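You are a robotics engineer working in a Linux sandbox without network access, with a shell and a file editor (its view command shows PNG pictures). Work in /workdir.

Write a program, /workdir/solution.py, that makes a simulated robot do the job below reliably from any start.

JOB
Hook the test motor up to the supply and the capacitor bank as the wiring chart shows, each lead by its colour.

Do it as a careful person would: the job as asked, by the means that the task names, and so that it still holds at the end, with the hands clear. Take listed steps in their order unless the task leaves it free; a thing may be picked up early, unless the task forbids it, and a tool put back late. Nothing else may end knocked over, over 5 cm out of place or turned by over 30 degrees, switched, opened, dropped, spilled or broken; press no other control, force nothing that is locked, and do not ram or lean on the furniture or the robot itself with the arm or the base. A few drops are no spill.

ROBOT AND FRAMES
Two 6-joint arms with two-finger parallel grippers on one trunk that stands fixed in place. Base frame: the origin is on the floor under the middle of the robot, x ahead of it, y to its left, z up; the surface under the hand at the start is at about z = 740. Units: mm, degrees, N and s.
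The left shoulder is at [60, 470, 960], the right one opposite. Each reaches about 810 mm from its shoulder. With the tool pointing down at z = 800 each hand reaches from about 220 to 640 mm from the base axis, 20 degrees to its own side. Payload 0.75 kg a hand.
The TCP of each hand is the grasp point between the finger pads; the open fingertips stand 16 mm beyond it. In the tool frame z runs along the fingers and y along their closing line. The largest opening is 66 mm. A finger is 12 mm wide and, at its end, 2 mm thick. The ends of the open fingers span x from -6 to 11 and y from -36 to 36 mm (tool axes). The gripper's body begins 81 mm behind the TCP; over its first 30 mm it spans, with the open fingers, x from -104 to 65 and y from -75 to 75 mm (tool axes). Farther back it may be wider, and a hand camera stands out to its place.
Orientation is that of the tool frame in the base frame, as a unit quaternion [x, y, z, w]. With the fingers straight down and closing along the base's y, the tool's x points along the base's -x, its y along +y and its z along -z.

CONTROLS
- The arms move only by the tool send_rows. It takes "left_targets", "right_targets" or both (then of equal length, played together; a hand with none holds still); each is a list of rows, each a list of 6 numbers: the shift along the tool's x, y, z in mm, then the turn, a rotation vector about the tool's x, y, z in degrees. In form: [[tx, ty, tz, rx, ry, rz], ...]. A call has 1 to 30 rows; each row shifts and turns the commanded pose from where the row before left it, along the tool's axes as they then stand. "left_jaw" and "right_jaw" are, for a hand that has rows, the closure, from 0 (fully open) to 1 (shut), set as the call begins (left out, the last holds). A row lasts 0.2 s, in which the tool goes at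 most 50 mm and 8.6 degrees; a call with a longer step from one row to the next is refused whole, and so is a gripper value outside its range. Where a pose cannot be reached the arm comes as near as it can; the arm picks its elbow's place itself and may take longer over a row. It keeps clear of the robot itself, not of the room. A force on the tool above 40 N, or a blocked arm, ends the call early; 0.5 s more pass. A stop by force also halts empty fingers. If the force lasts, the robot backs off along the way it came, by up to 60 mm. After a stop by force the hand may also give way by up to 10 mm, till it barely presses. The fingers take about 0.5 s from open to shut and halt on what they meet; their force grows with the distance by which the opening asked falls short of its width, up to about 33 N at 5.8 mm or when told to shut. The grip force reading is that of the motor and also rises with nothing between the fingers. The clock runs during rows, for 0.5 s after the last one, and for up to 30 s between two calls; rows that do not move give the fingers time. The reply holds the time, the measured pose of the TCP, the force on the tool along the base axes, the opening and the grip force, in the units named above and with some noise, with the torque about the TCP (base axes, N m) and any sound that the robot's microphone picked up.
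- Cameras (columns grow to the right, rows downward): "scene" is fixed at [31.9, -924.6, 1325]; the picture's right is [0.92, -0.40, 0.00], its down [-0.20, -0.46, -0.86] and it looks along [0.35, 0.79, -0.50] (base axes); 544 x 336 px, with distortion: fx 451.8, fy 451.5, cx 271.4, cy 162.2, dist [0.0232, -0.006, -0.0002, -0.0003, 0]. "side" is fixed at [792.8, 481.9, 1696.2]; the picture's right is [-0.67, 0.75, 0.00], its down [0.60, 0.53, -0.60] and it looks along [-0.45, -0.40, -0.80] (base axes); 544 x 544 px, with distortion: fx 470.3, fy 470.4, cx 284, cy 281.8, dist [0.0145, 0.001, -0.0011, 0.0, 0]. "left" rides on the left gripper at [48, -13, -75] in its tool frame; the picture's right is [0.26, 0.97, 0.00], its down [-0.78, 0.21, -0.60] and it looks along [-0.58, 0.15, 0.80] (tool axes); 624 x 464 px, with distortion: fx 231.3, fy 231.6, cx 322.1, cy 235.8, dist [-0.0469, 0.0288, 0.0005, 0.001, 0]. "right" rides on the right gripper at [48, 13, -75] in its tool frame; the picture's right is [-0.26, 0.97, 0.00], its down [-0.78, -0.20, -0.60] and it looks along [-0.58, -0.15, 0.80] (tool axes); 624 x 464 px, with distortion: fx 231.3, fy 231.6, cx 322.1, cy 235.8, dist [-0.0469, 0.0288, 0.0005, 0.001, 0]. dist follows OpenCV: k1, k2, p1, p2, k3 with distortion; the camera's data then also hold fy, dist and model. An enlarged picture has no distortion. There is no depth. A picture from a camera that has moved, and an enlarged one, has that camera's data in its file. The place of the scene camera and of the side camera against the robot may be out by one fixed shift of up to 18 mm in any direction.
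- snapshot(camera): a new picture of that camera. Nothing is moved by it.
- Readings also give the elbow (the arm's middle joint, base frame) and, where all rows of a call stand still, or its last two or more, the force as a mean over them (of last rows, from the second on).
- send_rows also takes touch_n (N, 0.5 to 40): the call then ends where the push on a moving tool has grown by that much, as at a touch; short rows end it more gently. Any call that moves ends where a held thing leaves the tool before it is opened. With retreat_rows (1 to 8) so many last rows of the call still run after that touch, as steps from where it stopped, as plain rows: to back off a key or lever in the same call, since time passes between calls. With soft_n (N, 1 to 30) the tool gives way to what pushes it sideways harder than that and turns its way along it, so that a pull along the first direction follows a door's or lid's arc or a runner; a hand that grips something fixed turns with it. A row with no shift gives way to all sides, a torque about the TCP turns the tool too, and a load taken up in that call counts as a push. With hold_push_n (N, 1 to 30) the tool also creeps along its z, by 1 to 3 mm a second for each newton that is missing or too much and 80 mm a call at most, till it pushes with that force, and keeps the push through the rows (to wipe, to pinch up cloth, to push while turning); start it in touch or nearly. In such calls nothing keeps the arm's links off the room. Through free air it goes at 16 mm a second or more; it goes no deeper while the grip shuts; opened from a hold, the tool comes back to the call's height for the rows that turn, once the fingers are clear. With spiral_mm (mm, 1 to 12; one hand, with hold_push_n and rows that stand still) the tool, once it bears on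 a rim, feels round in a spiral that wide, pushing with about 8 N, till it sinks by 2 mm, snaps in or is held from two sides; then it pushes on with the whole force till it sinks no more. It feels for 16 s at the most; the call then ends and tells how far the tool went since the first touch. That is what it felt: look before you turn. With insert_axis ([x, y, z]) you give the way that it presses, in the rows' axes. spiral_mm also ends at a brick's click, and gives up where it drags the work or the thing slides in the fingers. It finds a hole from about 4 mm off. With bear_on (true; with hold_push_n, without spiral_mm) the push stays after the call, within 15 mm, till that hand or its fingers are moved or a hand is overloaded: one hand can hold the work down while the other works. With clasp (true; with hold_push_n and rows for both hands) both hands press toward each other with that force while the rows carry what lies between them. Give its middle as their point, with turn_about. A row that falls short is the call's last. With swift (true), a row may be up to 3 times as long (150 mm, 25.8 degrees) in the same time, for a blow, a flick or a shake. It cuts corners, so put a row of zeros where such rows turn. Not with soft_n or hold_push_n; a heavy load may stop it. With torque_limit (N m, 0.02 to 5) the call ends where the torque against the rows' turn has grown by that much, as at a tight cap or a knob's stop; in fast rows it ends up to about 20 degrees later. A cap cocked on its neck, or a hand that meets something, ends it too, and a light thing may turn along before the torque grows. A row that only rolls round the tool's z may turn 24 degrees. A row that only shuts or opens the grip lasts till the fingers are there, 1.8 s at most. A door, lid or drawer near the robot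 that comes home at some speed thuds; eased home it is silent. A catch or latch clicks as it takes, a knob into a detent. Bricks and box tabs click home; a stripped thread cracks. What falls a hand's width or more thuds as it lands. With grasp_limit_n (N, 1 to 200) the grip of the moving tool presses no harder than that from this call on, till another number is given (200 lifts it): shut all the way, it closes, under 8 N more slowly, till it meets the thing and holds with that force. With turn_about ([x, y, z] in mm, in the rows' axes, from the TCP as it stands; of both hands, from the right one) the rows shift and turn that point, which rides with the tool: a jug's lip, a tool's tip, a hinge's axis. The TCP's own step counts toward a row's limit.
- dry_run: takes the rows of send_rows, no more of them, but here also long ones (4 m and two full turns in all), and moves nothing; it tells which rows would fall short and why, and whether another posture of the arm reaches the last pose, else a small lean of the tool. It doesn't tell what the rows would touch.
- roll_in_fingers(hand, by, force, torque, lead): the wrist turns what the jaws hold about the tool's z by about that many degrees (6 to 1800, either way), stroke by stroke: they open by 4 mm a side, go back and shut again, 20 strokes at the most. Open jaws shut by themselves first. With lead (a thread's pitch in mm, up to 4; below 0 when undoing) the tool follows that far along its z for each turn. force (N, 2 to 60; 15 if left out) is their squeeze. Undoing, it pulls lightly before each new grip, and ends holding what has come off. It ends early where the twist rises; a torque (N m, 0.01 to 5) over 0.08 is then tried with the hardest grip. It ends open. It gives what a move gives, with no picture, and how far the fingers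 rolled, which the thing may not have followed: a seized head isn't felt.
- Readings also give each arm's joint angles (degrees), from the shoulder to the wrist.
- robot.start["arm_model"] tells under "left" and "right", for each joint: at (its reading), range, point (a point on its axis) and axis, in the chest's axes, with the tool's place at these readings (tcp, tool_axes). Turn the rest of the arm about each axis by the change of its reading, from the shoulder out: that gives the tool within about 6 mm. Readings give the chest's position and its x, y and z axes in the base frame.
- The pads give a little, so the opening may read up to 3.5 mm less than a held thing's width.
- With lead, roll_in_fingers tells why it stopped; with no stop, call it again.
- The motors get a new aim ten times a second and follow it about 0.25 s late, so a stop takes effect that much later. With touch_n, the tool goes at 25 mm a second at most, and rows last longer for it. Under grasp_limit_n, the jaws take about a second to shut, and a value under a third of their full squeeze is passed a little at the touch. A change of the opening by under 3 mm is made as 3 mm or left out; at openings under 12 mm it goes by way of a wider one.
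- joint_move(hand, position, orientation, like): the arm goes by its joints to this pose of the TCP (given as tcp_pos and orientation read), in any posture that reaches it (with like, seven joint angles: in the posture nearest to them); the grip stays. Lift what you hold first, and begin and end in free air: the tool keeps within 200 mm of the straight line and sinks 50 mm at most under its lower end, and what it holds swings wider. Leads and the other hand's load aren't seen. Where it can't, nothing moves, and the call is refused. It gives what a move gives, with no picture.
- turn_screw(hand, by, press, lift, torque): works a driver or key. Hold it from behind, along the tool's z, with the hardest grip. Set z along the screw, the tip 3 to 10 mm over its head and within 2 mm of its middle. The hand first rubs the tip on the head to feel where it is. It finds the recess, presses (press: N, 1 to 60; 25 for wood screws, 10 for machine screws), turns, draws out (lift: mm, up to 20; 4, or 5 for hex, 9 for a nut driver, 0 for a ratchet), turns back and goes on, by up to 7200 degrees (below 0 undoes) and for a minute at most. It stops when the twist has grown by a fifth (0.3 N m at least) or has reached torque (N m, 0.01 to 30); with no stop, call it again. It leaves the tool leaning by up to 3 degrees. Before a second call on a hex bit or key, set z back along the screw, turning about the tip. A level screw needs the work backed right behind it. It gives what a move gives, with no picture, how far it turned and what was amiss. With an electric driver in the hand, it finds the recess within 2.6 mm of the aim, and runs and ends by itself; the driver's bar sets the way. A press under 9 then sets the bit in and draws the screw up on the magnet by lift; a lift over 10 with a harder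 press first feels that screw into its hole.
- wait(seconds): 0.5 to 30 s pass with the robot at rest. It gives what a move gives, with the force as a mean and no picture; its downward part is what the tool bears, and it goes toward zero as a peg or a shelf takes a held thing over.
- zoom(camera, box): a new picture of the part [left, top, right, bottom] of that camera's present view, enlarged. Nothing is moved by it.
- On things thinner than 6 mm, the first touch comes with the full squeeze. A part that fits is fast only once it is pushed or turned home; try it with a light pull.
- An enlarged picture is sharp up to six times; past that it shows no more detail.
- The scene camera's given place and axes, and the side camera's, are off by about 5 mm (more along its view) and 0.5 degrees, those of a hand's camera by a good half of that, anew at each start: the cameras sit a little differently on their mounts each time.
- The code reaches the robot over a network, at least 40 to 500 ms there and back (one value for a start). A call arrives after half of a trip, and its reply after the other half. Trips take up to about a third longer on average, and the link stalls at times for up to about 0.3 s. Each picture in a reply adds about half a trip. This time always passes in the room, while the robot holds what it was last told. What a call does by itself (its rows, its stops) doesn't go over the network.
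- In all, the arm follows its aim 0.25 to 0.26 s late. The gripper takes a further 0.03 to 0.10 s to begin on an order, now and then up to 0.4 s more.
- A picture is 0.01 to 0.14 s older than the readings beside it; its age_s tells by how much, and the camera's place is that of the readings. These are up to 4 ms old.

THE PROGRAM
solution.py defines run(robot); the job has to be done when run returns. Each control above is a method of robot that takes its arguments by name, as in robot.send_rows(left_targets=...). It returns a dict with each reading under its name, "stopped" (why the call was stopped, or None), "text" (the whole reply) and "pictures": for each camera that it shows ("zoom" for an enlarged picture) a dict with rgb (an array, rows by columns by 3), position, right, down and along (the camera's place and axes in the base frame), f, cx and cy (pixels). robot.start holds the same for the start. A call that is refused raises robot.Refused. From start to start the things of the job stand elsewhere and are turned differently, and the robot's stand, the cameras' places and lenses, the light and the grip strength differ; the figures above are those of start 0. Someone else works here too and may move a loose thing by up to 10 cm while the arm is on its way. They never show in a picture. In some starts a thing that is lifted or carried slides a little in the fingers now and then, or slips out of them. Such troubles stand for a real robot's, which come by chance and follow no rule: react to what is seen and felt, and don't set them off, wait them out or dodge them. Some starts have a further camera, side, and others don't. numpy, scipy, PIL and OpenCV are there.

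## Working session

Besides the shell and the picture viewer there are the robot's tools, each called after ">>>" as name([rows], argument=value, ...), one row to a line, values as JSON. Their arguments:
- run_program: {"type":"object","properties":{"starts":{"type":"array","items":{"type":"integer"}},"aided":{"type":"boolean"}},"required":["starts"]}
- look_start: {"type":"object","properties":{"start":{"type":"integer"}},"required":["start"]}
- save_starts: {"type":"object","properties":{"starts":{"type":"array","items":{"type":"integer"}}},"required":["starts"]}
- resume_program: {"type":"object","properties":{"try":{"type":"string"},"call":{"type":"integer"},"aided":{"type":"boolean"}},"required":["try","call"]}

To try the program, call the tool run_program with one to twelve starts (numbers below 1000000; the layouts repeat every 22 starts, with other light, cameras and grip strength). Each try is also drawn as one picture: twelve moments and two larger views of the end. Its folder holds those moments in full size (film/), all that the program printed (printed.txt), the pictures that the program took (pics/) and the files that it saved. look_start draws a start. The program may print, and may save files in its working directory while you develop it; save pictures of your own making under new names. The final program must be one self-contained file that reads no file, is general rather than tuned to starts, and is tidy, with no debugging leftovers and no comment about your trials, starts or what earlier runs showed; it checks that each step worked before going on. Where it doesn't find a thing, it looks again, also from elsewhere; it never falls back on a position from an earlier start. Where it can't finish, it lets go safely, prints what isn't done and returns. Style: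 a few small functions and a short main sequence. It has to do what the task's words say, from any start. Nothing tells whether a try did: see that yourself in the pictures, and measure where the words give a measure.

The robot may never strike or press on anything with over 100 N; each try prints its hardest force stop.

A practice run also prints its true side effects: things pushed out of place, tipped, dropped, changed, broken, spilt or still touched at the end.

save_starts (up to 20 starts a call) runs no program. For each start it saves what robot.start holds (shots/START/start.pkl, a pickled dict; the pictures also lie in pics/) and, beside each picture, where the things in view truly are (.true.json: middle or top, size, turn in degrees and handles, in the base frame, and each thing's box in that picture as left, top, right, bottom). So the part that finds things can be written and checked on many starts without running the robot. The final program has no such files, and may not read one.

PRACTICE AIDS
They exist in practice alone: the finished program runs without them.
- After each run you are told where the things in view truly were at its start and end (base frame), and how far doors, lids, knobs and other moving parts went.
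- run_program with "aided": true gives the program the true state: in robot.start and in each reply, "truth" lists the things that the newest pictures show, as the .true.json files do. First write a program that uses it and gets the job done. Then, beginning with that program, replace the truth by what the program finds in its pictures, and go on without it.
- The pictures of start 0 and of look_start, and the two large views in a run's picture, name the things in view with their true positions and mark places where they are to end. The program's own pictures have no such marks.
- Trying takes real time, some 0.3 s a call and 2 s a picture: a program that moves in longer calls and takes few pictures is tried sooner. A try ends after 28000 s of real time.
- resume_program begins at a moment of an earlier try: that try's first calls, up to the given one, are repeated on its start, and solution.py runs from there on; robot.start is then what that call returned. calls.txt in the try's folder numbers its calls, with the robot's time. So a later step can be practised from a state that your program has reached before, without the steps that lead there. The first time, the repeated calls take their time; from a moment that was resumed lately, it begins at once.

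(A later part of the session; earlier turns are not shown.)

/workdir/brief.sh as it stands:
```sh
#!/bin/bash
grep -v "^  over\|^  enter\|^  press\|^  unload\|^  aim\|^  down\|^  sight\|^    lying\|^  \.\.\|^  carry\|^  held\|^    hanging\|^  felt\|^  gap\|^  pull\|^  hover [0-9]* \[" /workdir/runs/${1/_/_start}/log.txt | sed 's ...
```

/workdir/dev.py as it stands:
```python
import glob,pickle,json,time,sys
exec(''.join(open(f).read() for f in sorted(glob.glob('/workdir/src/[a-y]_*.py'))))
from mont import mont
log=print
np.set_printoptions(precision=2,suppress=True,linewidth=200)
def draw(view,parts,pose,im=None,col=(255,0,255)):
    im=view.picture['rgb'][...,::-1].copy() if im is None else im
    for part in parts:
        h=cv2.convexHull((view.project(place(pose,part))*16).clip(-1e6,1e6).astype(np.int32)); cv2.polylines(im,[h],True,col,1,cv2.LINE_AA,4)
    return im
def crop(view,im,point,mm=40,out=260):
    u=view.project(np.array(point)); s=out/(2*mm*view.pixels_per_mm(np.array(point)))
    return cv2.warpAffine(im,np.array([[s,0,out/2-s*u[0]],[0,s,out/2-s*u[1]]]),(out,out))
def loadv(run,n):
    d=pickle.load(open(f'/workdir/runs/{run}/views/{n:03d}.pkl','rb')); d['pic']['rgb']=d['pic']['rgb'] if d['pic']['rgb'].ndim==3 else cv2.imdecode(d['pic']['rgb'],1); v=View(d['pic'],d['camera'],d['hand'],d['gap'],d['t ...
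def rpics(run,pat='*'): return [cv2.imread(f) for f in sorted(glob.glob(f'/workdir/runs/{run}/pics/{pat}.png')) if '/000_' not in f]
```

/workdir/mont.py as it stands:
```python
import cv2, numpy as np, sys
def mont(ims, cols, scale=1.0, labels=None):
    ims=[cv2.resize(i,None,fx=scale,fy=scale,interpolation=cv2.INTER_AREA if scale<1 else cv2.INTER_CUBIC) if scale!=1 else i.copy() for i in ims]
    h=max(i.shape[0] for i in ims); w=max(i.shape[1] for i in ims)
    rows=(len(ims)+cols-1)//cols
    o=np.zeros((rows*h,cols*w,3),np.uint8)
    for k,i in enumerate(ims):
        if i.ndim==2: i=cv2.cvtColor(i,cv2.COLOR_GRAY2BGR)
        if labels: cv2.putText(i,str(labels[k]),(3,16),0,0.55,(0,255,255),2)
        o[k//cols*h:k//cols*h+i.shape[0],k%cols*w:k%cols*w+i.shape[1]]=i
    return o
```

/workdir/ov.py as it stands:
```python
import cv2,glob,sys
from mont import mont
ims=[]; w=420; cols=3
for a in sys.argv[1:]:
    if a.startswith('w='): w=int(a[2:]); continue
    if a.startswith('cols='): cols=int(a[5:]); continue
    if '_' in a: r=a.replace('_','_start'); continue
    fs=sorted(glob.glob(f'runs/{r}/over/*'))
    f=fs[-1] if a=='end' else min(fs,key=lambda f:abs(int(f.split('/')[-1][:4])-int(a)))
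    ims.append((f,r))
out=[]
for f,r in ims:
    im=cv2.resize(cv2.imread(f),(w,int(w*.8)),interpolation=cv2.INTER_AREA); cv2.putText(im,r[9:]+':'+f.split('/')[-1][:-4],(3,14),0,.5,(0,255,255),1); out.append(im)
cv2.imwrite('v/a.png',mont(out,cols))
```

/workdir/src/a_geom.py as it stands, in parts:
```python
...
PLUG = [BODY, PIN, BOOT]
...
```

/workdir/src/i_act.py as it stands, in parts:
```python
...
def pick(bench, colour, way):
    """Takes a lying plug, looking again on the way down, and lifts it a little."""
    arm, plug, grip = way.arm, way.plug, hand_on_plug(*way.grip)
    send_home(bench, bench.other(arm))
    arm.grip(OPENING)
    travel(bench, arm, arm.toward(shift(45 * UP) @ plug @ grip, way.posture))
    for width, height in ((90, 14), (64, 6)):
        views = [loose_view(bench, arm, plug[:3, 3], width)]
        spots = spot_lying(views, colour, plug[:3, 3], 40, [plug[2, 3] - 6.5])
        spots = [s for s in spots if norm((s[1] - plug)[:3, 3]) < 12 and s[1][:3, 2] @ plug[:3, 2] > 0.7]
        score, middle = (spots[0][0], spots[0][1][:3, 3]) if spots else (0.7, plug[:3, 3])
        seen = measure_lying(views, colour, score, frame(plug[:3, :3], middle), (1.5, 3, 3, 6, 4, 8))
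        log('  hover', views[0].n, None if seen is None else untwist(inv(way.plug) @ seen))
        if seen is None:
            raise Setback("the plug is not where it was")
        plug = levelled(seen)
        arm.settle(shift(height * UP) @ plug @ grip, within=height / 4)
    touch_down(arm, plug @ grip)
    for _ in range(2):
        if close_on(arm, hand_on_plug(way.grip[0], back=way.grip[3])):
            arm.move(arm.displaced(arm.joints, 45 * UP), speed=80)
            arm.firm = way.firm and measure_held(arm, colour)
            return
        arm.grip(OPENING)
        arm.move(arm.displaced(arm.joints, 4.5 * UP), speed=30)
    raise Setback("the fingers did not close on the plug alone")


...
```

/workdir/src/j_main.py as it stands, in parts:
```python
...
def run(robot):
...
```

View /workdir/runs/020_start47/film.png

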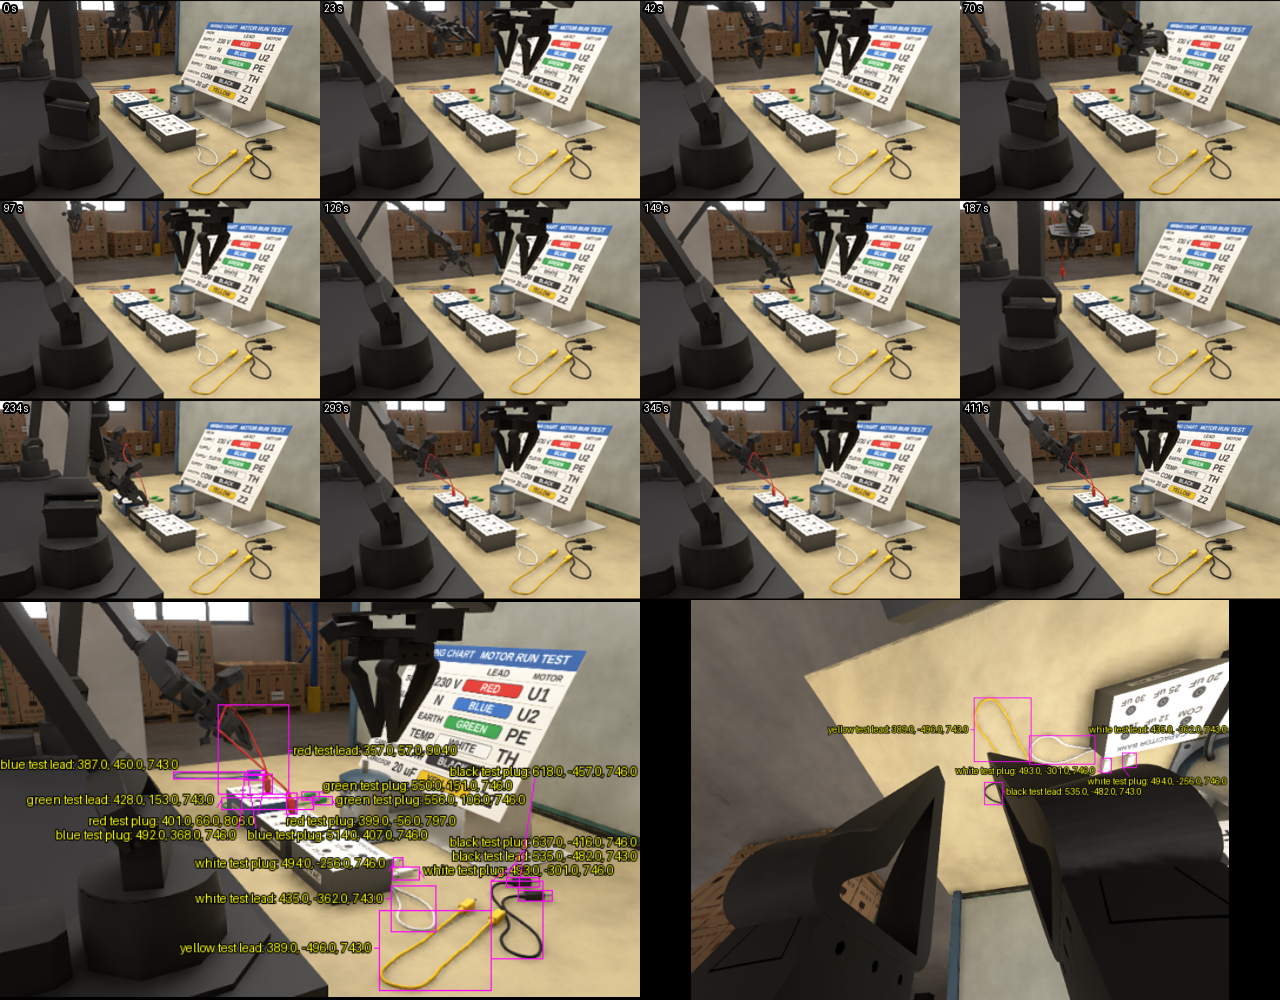

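```bash
cd /workdir && ./brief.sh 020_50 | cut -c1-120; ./brief.sh 020_55 | cut -c1-120;  python3 ov.py 020_47 159 163 020_44 end 020_50 end w=620 cols=2; ls runs/020_start50/over runs/020_start55/over runs/020_start44/over | tr '\n' ' '
```

```text
panel [442  84  788  0  0  5]
[451.8 104.1 788.4 0  0  1.1] [0.4 0.7 -0.8 -2.4 1.8 -1.8 -0.1 -2.1 4.7 -0.2 -0.1 -0  ] [0.8 -0.5 0.7 -0.9 -2.8 1.2 -0  
['red', 'blue', 'black', 'white', 'green', 'yellow']
CP red call 45 clock 113.6 view 17
 plugs [(([104, 362, -42]), 7, 2, np.float32(0.01)), (([100, 406, -44]), 6, -5, np.float32(0.02))]
 plan -5.47 left (35, 0, 12, 0) [7.8 33.4 115.2 -90.2 16.5 -79.4] True
CP red call 71 clock 156.0 view 28
 setback the hanging plug is not in sight
CP red call 90 clock 200.9 view 31
 setback the hanging plug is not in sight
CP red call 105 clock 228.7 view 34
 setback the hanging plug is not in sight
CP red call 120 clock 255.9 view 37
 setback the hanging plug is not in sight
CP blue call 140 clock 301.1 view 40
 plugs [(([200, 441, -40]), 15, 0, np.float32(0.0)), (([188, 484, -41]), 15, -1, np.float32(0.0))]
 plan -3.5 left (28, 0, 0, 0) [-6.4 45.2 84.6 -8.7 21.3 -159.8] True
CP blue call 162 clock 348.3 view 48
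 setback the hanging plug is not in sight
CP blue call 182 clock 396.1 view 51
 setback the hanging plug is not in sight
CP blue call 197 clock 423.3 view 54
 setback the hanging plug is not in sight
CP blue call 212 clock 450.5 view 57
 setback the hanging plug is not in sight
CP black call 232 clock 495.6 view 60
 plugs [(([212, -408, -45]), 8, 1, np.float32(0.0)), (([207, -363, -44]), 8, 0, np.float32(0.0))]
 plan 0.0 right (35, 0, 0, 0) [16.4 52.3 74.5 -14.9 21.7 -158.9] True
CP black call 256 clock 533.7 view 72
 catch [0.5 0.3 0.4 -0.1 0.2 -0  ] [50.9 26.2 96.1 70.6 33.3 -93  ]
CP black call 275 clock 582.9 view 75
 !! stopped send_rows it sank and bears again, or is held from two sides; the com plug_in
 seated Z1
CP black call 297 clock 632.1 view 79
 !! stopped send_rows it sank and bears again, or is held from two sides; the com plug_in
 seated COM
CP white call 317 clock 678.9 view 83
 plugs []
 plugs [(([19, -287, -44]), 2, 3, np.float32(0.0))]
 plan -6.04 right (35, 0, 12, 0) [39.5 35.9 111.2 -97.8 16  -44  ] True
CP white call 338 clock 721.1 view 90
 setback the hanging plug is not in sight
CP white call 357 clock 764.0 view 93
 catch [0.3 0.2 1.7 0.1 0.1 -0.1] [54.6 33.3 77.4 39.6 42.9 -61.2]
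 setback the fingers did not close on the hanging plug
CP white call 379 clock 804.5 view 96
 catch [-0.1 0.8 0.5 0.1 0  0.4] [55  33  76.4 38.8 42.8 -60  ]
 setback the fingers did not close on the hanging plug
CP white call 400 clock 843.8 view 99
 setback the hanging plug is not in sight
CP green call 420 clock 888.2 view 102
 plugs [(([113, 206, -37]), 29, 1, np.float32(0.01)), (([91, 245, -38]), 30, 2, np.float32(0.01))]
 plan -18.0 left (15, 0, 0, 0) [18.7 37.7 95.1 -15.8 36.9 -115.9] False
CP green call 440 clock 923.8 view 109
 setback the hanging plug is not in sight
CP green call 459 clock 967.5 view 112
 setback the hanging plug is not in sight
CP green call 474 clock 995.5 view 115
 setback the hanging plug is not in sight
CP green call 489 clock 1023.9 view 118
 catch [-0.8 -0.1 0.4 0.1 -0.2 -0.1] [61.7 29.8 77.4 1.2 37.1 -21.1]
CP green call 506 clock 1056.7 view 121
 catch [0.9 -0.1 0.6 -0  0.1 -0.1] [55.6 20.6 99.8 56  23.8 -82.3]
CP green call 522 clock 1092.6 view 124
 !! stopped send_rows the arm was blocked; the commanded pose is now the measured move
 setback stopped in row 3 (right hand): the arm was blocked; the commanded pose is now the measured one
 !! stopped send_rows force at 49 N (the reading move
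panel [386  40  788  0  0  0]
[396.3 50.2 787.8 0  0  -0.2] [0.5 -0.1 0.5 -1.3 0.2 -0  -3  1.2 6.8 -0.2 0.2 0.2] [-0.9 -0.4 -0  1.8 2.3 -2.6 0.9 -1  0
['red', 'blue', 'black', 'white', 'green', 'yellow']
CP red call 49 clock 98.6 view 19
 plugs [(([86, 362, -41]), 11, 0, np.float32(0.02)), (([77, 406, -41]), 11, 1, np.float32(0.01))]
 plan -0.88 left (35, 0, 0, 0) [14.8 28.3 128.1 -118.8 17.1 -36.4] True
CP red call 71 clock 124.4 view 29
 setback the hanging plug is not in sight
CP red call 90 clock 161.1 view 32
 setback the hanging plug is not in sight
CP red call 105 clock 181.2 view 35
 setback the hanging plug is not in sight
CP red call 120 clock 201.4 view 38
 setback the hanging plug is not in sight
CP blue call 140 clock 237.6 view 41
 plugs []
 plugs []
 plugs [(([179, 476, -46]), -33, -1, np.float32(0.0))]
 plan 0.0 left (35, 0, 0, 0) [-17.2 40.9 99.6 -116.3 -29.6 -102.7] True
CP blue call 170 clock 290.1 view 51
 setback the hanging plug is not in sight
CP blue call 189 clock 327.1 view 54
 setback the hanging plug is not in sight
CP blue call 204 clock 347.1 view 57
 catch [-0.7 0.2 0.5 -0.1 -0  -0.1] [59.9 22.8 98.5 58  26.6 -78.6]
CP blue call 221 clock 372.1 view 60
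 setback the plug does not go in
CP blue call 270 clock 483.6 view 72
 catch [-0.1 1  0.2 -0.1 -0.1 0  ] [61.2 22.8 101.4 70.5 13.8 -69  ]
CP blue call 285 clock 512.4 view 75
 !! stopped send_rows it sank and bears again, or is held from two sides; the com plug_in
 seated U2
CP blue call 321 clock 590.3 view 83
 seated N
 !! stopped send_rows force at 40 N (the reading move
 setback stopped in row 4 (left hand): force at 40 N 
 !! stopped send_rows force at 40 N (the reading move
 setback in recovery stopped in row 5 (left hand): force at 40 N 
CP black call 343 clock 634.4 view 87
 !! stopped send_rows force at 40 N (the reading move
 setback stopped in row 3 (left hand): force at 40 N 
CP black call 348 clock 639.1 view 87
 !! stopped send_rows force at 40 N (the reading move
 setback stopped in row 3 (left hand): force at 40 N 
CP black call 353 clock 643.9 view 87
 !! stopped send_rows force at 40 N (the reading move
 setback stopped in row 3 (left hand): force at 40 N 
CP black call 358 clock 648.6 view 87
 !! stopped send_rows force at 40 N (the reading move
 setback stopped in row 3 (left hand): force at 40 N 
CP white call 364 clock 653.5 view 87
 !! stopped send_rows force at 40 N (the reading move
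 setback stopped in row 3 (left hand): force at 40 N 
CP white call 369 clock 658.1 view 87
 !! stopped send_rows force at 40 N (the reading move
 setback stopped in row 3 (left hand): force at 40 N 
CP white call 374 clock 662.8 view 87
 !! stopped send_rows force at 40 N (the reading move
 setback stopped in row 3 (left hand): force at 40 N 
CP white call 379 clock 667.4 view 87
 !! stopped send_rows force at 40 N (the reading move
 setback stopped in row 3 (left hand): force at 40 N 
CP green call 385 clock 672.3 view 87
 !! stopped send_rows force at 40 N (the reading move
 setback stopped in row 3 (left hand): force at 40 N 
CP green call 390 clock 677.0 view 87
 plugs [(([112, 245, -41]), 27, -1, np.float32(0.02)), (([132, 205, -41]), 26, -1, np.float32(0.01))]
 plan -22.0 left (15, 0, -12, 0) [22.8 33.9 105  -9.1 22.2 -119.6] False
CP green call 414 clock 713.9 view 96
 setback the hanging plug is not in sight
CP green call 433 clock 750.9 view 99
 catch [9.8 4.8 -5.5 0.9 -1.9 0.1] [65.5 56.8 22.9 5.1 97  -19.8]
 setback the fingers did not close on the hanging plug
CP green call 455 clock 783.6 view 102
 catch [11.4 4.2 -3.5 0.8 -1.9 -0.1] [66.1 58  20.6 3.7 99.5 -17.2]
 setback the fingers did not close on the hanging plug
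CP yellow call 481 clock 831.7 view 105
 plugs [(([110, -297, -41]), 11, 1, np.float32(0.01)), (([119, -341, -41]), 11, 0, np.float32(0.01))]
 plan -4.0 right (35, 0, -12, 0) [31.1 34.7 113.9 -90.3 18.1 -79.6] True
CP yellow call 506 clock 861.8 view 117
 catch [-0.1 -0.7 0.3 0.1 -0.4 0.2] [58.1 20.4 102.6 68.6 25.5 -88.2]
CP yellow call 526 clock 900.5 view 120
 !! stopped send_rows it sank and bears again, or is held from two sides; the com plug_in
 seated Z2
CP yellow call 546 clock 938.3 view 124
 !! stopped send_rows it sank and bears again, or is held from two sides; the com plug_in
 seated 20 uF
runs/020_start44/over: 0075_lifted.jpg 0077_circled.jpg 0089_setback.jpg 0111_setback.jpg 0133_setback.jpg 0148_setback.jpg 0151_red.jpg 0183_lifted.jpg 0185_circled.jpg 0197_setback.jpg 0212_setback.jpg 0226_setback.jpg 0241_setback.jpg 0244_black.jpg 0264_setback.jpg 0293_lifted.jpg 0295_circled.jpg 0307_setback.jpg 0322_setback.jpg 0339_setback.jpg 0342_blue.jpg 0379_lifted.jpg 0381_circled.jpg 0470_white.jpg 0482_setback.jpg 0497_setback.jpg 0516_setback.jpg 0531_setback.jpg 0535_green.jpg 0567_lifted.jpg 0569_circled.jpg 0631_setback.jpg 0634_yellow.jpg  runs/020_start50/over: 0073_lifted.jpg 0075_circled.jpg 0087_setback.jpg 0102_setback.jpg 0117_setback.jpg 0132_setback.jpg 0135_red.jpg 0164_lifted.jpg 0166_circled.jpg 0179_setback.jpg 0194_setback.jpg 0209_setback.jpg 0224_setback.jpg 0227_blue.jpg 0258_lifted.jpg 0260_circled.jpg 0316_black.jpg 0340_lifted.jpg 0342_circled.jpg 0354_setback.jpg 0376_setback.jpg 0397_setback.jpg 0412_setback.jpg 0415_white.jpg 0442_lifted.jpg 0444_circled.jpg 0456_setback.jpg 0471_setback.jpg 0486_setback.jpg 0531_setback.jpg 0535_green.jpg  runs/020_start55/over: 0073_lifted.jpg 0075_circled.jpg 0087_setback.jpg 0102_setback.jpg 0117_setback.jpg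 0132_setback.jpg 0135_red.jpg 0172_lifted.jpg 0174_circled.jpg 0186_setback.jpg 0201_setback.jpg 0266_setback.jpg 0338_setback.jpg 0342_blue.jpg 0345_setback.jpg 0350_setback.jpg 0355_setback.jpg 0360_setback.jpg 0363_black.jpg 0366_setback.jpg 0371_setback.jpg 0376_setback.jpg 0381_setback.jpg 0384_white.jpg 0387_setback.jpg 0416_lifted.jpg 0418_circled.jpg 0430_setback.jpg 0452_setback.jpg 0473_setback.jpg 0476_green.jpg 0508_lifted.jpg 0510_circled.jpg 0562_yellow.jpg 
```

View /workdir/v/a.png

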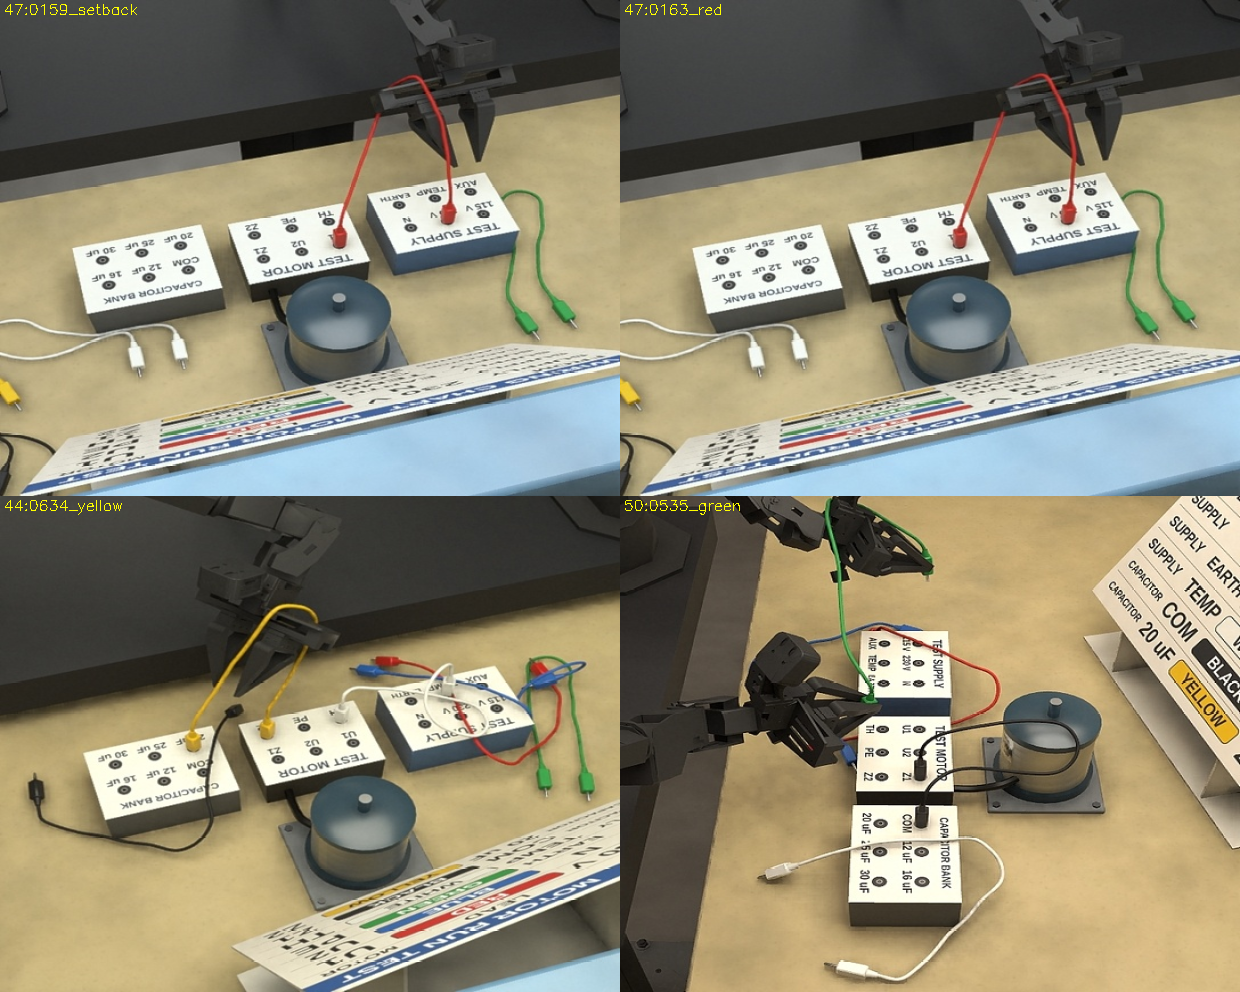

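```bash
cd /workdir && ls runs/020_start55/film runs/020_start44/film runs/020_start50/film | tr '\n' ' '; python3 - <<'E'
import cv2,glob,numpy as np
from mont import mont
from dev import *
a=cv2.imread('runs/020_start47/film/08_234s.png'); b=cv2.imread('runs/020_start47/film/09_293s.png'); print(a.shape)
ims=[cv2.resize(i[:int(i.shape[0]*.7),int(i.shape[1]*.15):int(i.shape[1]*.7)],(620,464),interpolation=cv2.INTER_CUBIC) for i in (a,b)]
ims+=[loadv('020_start47',n).picture['rgb'][...,::-1][:, :620].copy() for n in (49,51,53,55)]
cv2.imwrite('v/a.png',mont(ims,2))
E
```

```text
runs/020_start44/film: 00_0s.png 01_42s.png 02_84s.png 03_125s.png 04_183s.png 05_254s.png 06_316s.png 07_440s.png 08_612s.png 09_774s.png 10_907s.png 11_1019s.png  runs/020_start50/film: 00_0s.png 01_46s.png 02_89s.png 03_134s.png 04_191s.png 05_269s.png 06_344s.png 07_483s.png 08_666s.png 09_829s.png 10_972s.png 11_1135s.png  runs/020_start55/film: 00_0s.png 01_42s.png 02_73s.png 03_118s.png 04_155s.png 05_218s.png 06_277s.png 07_404s.png 08_526s.png 09_731s.png 10_856s.png 11_973s.png (400, 640, 3)
```

View /workdir/v/a.png

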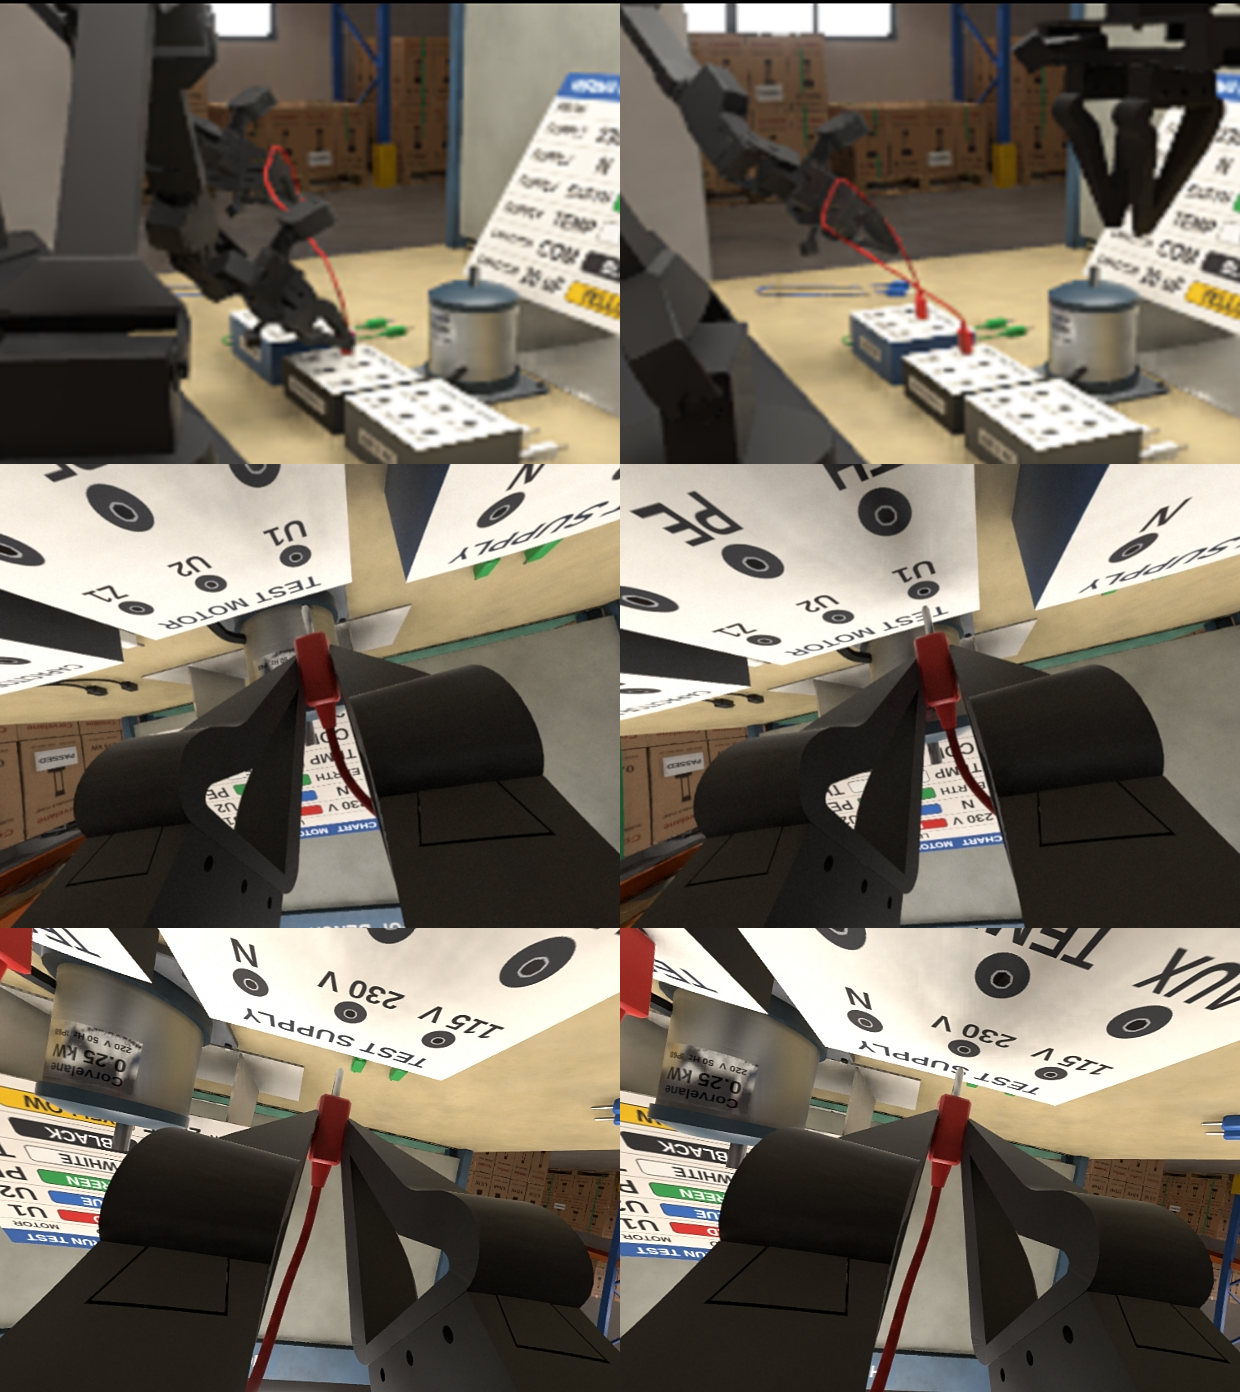

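```bash
cd /workdir && grep -h -B1 "hover.*None" runs/020_start*/log.txt | cut -c1-170; cat > t34.py <<'E'
from dev import *
import sys
ims=[]
for a in sys.argv[1:]:
    if '_' in a: run=a.replace('_','_start'); continue
    n=int(a); v=loadv(run,n); im=v.picture['rgb'][...,::-1].copy(); pl=v.d['loc'].get('plug')
    if pl is not None: im=draw(v,PLUG,pl,im)
    cv2.putText(im,run[9:]+':'+str(n),(5,25),0,0.9,(0,255,0),2); ims.append(cv2.resize(im,(312,232),interpolation=cv2.INTER_AREA))
cv2.imwrite('v/a.png',mont(ims,4))
E
python3 t34.py 020_44 73 129 135 141 020_47 25 020_50 28 29 30 48 49 50 90 91 109 110 020_55 29
```

```text
    lying blue [73] [366.9 439.2 752.4] 78.18 tilt 0.75 score 1.38 [0.4 0.7 0.8] 1.0 0.0
  hover 73 None
--
    lying green [129] [459.2 225.  750. ] -18.85 tilt -0.16 score 0.7 [0.4 0.7 0. ] 0.0 0.0
  hover 129 None
--
    lying green [135] [442.5 180.7 743.2] -19.17 tilt 0.52 score 0.7 [0.6 0.6 0. ] 0.0 0.0
  hover 135 None
--
    lying green [141] [458.3 225.6 747.6] -21.98 tilt -2.2 score 0.7 [0.9 0.9 0. ] 0.62 0.0
  hover 141 None
--
    lying green [147] [439.5 183.2 743.1] -21.3 tilt 0.23 score 0.7 [0.  0.7 0. ] 0.0 0.0
  hover 147 None
--
    lying red [25] [597.3 275.5 744.1] -23.16 tilt 0.71 score 1.13 [0.1 0.5 0. ] 0.79 0.0
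  hover 25 None
```

View /workdir/v/a.png

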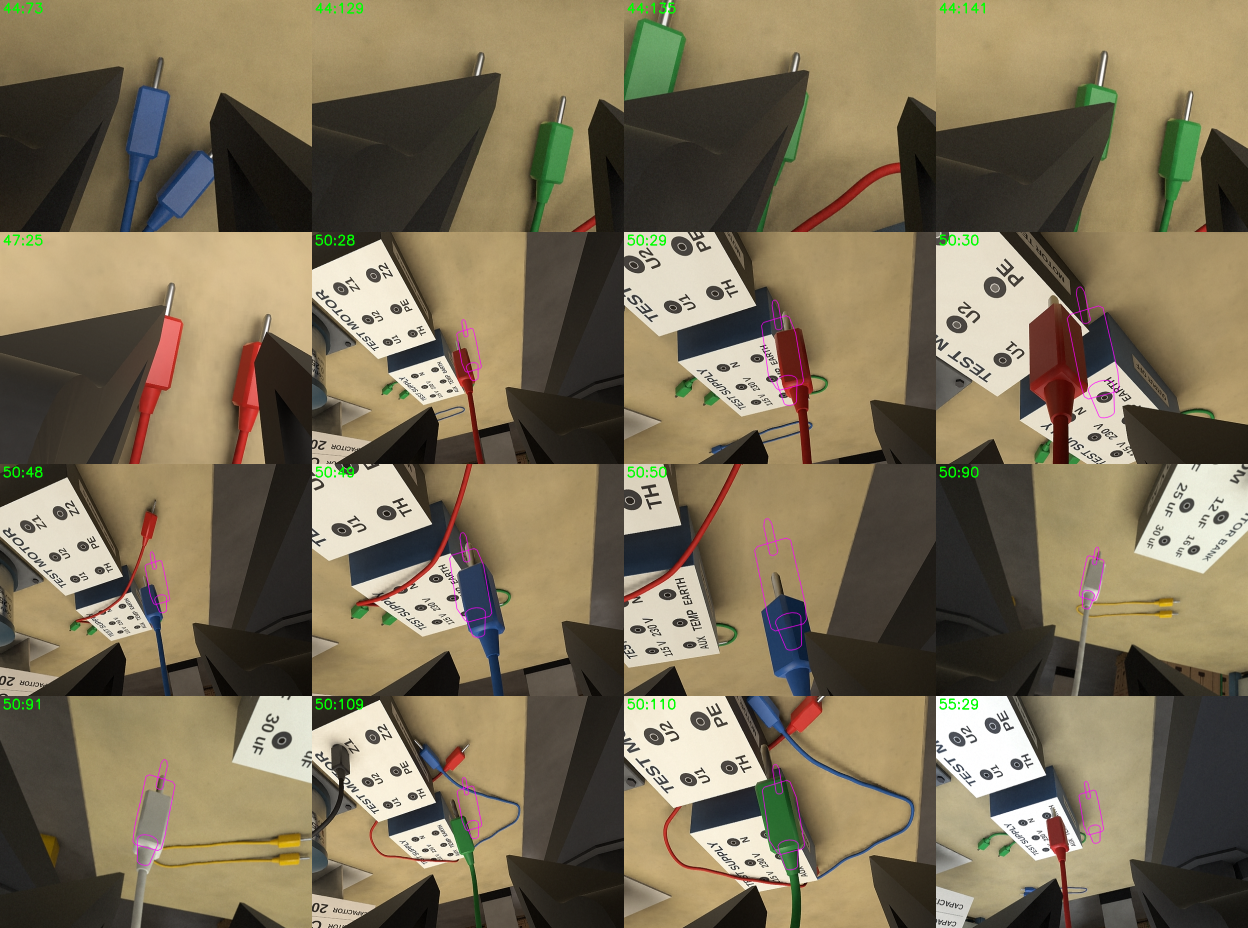

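```bash
cd /workdir && for r in 50 55; do grep -h "hanging \[\|catch\|gap" runs/020_start$r/log.txt | grep -v "hanging \[[0-9]*, " | sed 's/ \[(.*//' | cut -c1-130; done; grep -A28 "CHECKPOINT blue call 221" runs/020_start55/log.txt | cut -c1-120
```

```text
  gap 11.9
    hanging [28] [338.7  67.5 919.1] [-18.6  -9.   -0.    2.8  -0.3   1.2] score 1.43 [0.9 0.5 0.8]
    hanging [31] [340.   60.1 914. ] [-10.  -11.8   1.9   2.9   2.1   1.4] score 1.45 [0.9 0.6 0.8]
    hanging [34] [335.1  66.8 917.3] [-16.2  -8.5   0.7   2.6   0.3   1.2] score 1.44 [0.9 0.6 0.8]
    hanging [37] [333.7  65.5 920.1] [-15.2  -8.2   1.2   2.3   1.1   1.1] score 1.44 [0.9 0.6 0.8]
  gap 12.0
    hanging [48] [339.9  80.5 907.1] [-32.8 -12.7   8.1   1.1  -4.2   1.4] score 1.08 [0.8 0.5 0.4]
    hanging [51] [337.8  74.8 913.3] [-25.6 -10.6   6.    0.9  -4.3   3.3] score 1.12 [0.8 0.6 0.4]
    hanging [54] [339.8  83.1 918.3] [-26.8 -13.4   8.    1.5  -2.1   0.7] score 1.09 [0.7 0.5 0.5]
    hanging [57] [336.4  78.  915.2] [-26.6  -8.7   1.8   1.9   0.5   1.1] score 1.05 [0.7 0.4 0.7]
  gap 11.9
    hanging [72] [326.1 -53.2 898.9] [-5.7  0.9 18.5 -2.4  2.2  2.7] score 1.23 [0.7 0.  0.8]
  catch [ 0.5  0.3  0.4 -0.1  0.2 -0. ] [ 50.9  26.2  96.1  70.6  33.3 -93. ]
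  gap 11.9
  gap 12.0
    hanging [90] [329.9 -55.  915.2] [-7.1  2.2  4.3 -1.4  0.9  0.8] score 1.44 [1.  0.9 0.8]
    hanging [93] [327.5 -57.1 909.5] [-8.9 -0.7  4.5 -1.  -0.   0.2] score 1.44 [1.  0.9 0.8]
  catch [ 0.3  0.2  1.7  0.1  0.1 -0.1] [ 54.6  33.3  77.4  39.6  42.9 -61.2]
  gap 0.0
    hanging [96] [327.  -60.  915.9] [-6.2 -0.2  5.2 -1.   0.9  0.4] score 1.44 [1.  0.8 0.8]
  catch [-0.1  0.8  0.5  0.1  0.   0.4] [ 55.   33.   76.4  38.8  42.8 -60. ]
  gap 0.0
    hanging [99] [327.7 -53.  905.9] [-9.3  0.2  5.2 -1.2  0.1  0.4] score 1.43 [1.  1.  0.8]
  gap 11.9
    hanging [109] [339.9  70.2 922.9] [-22.3 -12.   -5.7   5.1   6.4   1.2] score 1.41 [0.9 0.9 0.7]
    hanging [112] [341.2  65.4 922.8] [-17.6 -13.8  -5.4   5.2   5.8   2.4] score 1.42 [1.  0.8 0.4]
    hanging [115] [341.7  72.  929.2] [-14.  -15.   -4.9   6.2   6.7   2. ] score 1.42 [1.  0.7 0.4]
    hanging [118] [343.7  79.3 931. ] [-26.4 -16.9  -8.4   6.5   2.2   1.4] score 1.38 [1.  0.8 0.4]
  catch [-0.8 -0.1  0.4  0.1 -0.2 -0.1] [ 61.7  29.8  77.4   1.2  37.1 -21.1]
  gap 12.1
    hanging [121] [311.6 -40.7 918.4] [  9.  -16.   -0.6  -9.3   9.5   5.1] score 1.45 [1.  0.7 0.8]
  catch [ 0.9 -0.1  0.6 -0.   0.1 -0.1] [ 55.6  20.6  99.8  56.   23.8 -82.3]
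  gap 11.9
  gap 12.0
    hanging [29] [309.9  66.  913.4] [-18.1 -34.1   2.1   2.4  -0.1   3.7] score 1.39 [1.  0.8 0.8]
    hanging [32] [307.9  62.2 913.8] [-12.3 -36.5   2.8   2.9   1.    3.9] score 1.39 [1.  0.9 0.8]
    hanging [35] [306.6  65.4 918.2] [-13.9 -35.6   1.9   3.   -0.1   3.9] score 1.39 [1.  0.8 0.8]
    hanging [38] [305.8  63.1 913. ] [-14.2 -34.4   2.9   2.7   0.3   4.4] score 1.39 [1.  0.7 0.8]
  gap 12.1
    hanging [51] [279.6  72.  910.7] [-21.1  -8.4  11.2  -0.5  -0.7  -7.5] score 1.24 [0.8 0.6 0.5]
    hanging [54] [277.8  67.2 908.8] [-17.3  -6.1  11.2  -0.8  -1.6  -7.2] score 1.24 [0.9 0.7 0.5]
    hanging [57] [274.3  62.5 910.9] [-9.4 -5.5  6.1 -0.   2.2 -5.3] score 1.25 [0.8 0.5 0.5]
  catch [-0.7  0.2  0.5 -0.1 -0.  -0.1] [ 59.9  22.8  98.5  58.   26.6 -78.6]
  gap 12.0
    hanging [72] [299.2  65.  914.6] [-17.2 -31.6   2.2 -10.8   0.8  15.8] score 0.91 [0.8 0.6 0.8]
  catch [-0.1  1.   0.2 -0.1 -0.1  0. ] [ 61.2  22.8 101.4  70.5  13.8 -69. ]
  gap 12.0
  gap 12.1
    hanging [96] [277.8  62.  922. ] [-12.6  -2.9  -7.8   7.    4.1   8.1] score 1.45 [1.  0.2 0.7]
    hanging [99] [283.   66.4 926.9] [-17.5 -13.5  -7.7   9.4   4.4   9.1] score 1.42 [1.  0.2 0.7]
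  catch [ 9.8  4.8 -5.5  0.9 -1.9  0.1] [ 65.5  56.8  22.9   5.1  97.  -19.8]
  gap 0.0
    hanging [102] [281.7  66.  925.4] [-15.4 -12.2  -7.8   9.7   5.4   9.5] score 1.42 [1.  0.1 0.7]
  catch [11.4  4.2 -3.5  0.8 -1.9 -0.1] [ 66.1  58.   20.6   3.7  99.5 -17.2]
  gap 0.0
  gap 12.0
    hanging [117] [275.5 -45.6 917. ] [ 3.4 -0.2  0.6 -0.8  2.7  1.4] score 1.48 [0.9 0.7 0.8]
  catch [-0.1 -0.7  0.3  0.1 -0.4  0.2] [ 58.1  20.4 102.6  68.6  25.5 -88.2]
  gap 12.0
CHECKPOINT blue call 221 clock 372.1 view 60
  carry U2 [ 59.9  22.8  98.6  58.4  26.9 -78.7] [ 70.9  51.8  71.2 -64.9  46.  103.7] 10 -0.62
  held 60 [ 0.4  0.2  1.5  1.8 -6.8  0.6] [0.7 0.2 1. ] 12.0
  aim 61 [0.2 0.5 0.8] [-0.2 -0.1 -0.1] 7 1.0
  held 62 [ 0.7  0.1 -0.2 -0.7  3.4  0.4] [0.7 0.5 1. ] 12.0
  aim 63 [0.4 0.4 0.7] [-0.1 -0.2 -0. ] 8 1.0
  over [-0.   1.2 -3.9 -0.2  0.   0. ] 386.0
  .. the right tool went since the first touch: [-1.3, -5.4, -1.8]
  felt [ 0.7 -1.7  2.  -2.3 -2.3 -3.4] [0.  0.9 9.7] 403.7 
  unload [ -3.9 -18.5   0.9   0.   -0.    1. ] [-0.1 -0.1  1.8]
  held 64 [-0.4 -0.1 -0.8 -0.   6.3 -0.4] [0.7 0.4 1. ] 12.0
  aim 65 [0.2 0.5 0.8] [-0.2 -0.2 -0. ] 8 1.0
  held 66 [ 0.3  0.  -0.1 -0.4  3.3 -0.1] [0.7 0.5 1. ] 12.0
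  aim 67 [0.1 0.6 0.7] [-0.1 -0.2 -0. ] 8 1.0
  over [ 0.3  0.  -2.6  0.2  0.3 -0.1] 419.3
  .. the right tool went since the first touch: [-2.5, -4.8, -1.6]
  felt [ 2.  -2.7  1.5 -1.8 -2.2 -1.6] [0.1 0.8 9.8] 436.8 
  unload [  1.3 -11.1   0.6   0.4   0.1   0.2] [ 0.7  1.8 -0.2]
  held 68 [-1.9 -0.2 -0.7  0.6 -1.6 -0.7] [0.8 0.3 0.9] 12.0
  aim 69 [0.2 0.8 0.8] [-0.1 -0.2 -0. ] 7 1.0
  held 70 [ 0.4  0.1 -0.4 -0.7  6.4  0. ] [0.8 0.6 1. ] 12.0
  aim 71 [0.3 0.4 0.6] [-0.2 -0.2 -0.1] 8 1.0
  over [ 0.5 -0.7 -1.7  0.2  0.2  0.1] 454.2
  .. the right tool went since the first touch: [-2.0, -6.4, -1.4]
  felt [ 0.8 -4.   1.3 -1.  -2.6 -0.7] [-0.4  0.3 10. ] 471.9 
  unload [-0.7 -7.   0.9  0.1  0.1  0.3] [ 0.1  0.8 -1.2]
 setback the plug does not go in
CHECKPOINT blue call 270 clock 483.6 view 72
    hanging [72] [299.2  65.  914.6] [-17.2 -31.6   2.2 -10.8   0.8  15.8] score 0.91 [0.8 0.6 0.8] [(16, np.float64(1.2
```

```bash
cd /workdir && cat > t35.py <<'E'
from dev import *
import sys
ims=[]
for a in sys.argv[1:]:
    if '_' in a: run=a.replace('_','_start'); continue
    n=int(a); v=loadv(run,n); im=v.picture['rgb'][...,::-1].copy()
    if v.d['caller']=='loose_view':
        im=cv2.resize(im[:232,156:468],None,fx=2,fy=2,interpolation=cv2.INTER_CUBIC)
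    cv2.putText(im,run[9:]+':'+str(n),(5,25),0,0.9,(0,255,0),2); ims.append(cv2.resize(im,(312,232),interpolation=cv2.INTER_AREA))
cv2.imwrite('v/a.png',mont(ims,4))
E
python3 t35.py 020_55 60 62 63 64 66 67 70 71 020_44 116 117 120 121
```

```text
(no output)
```

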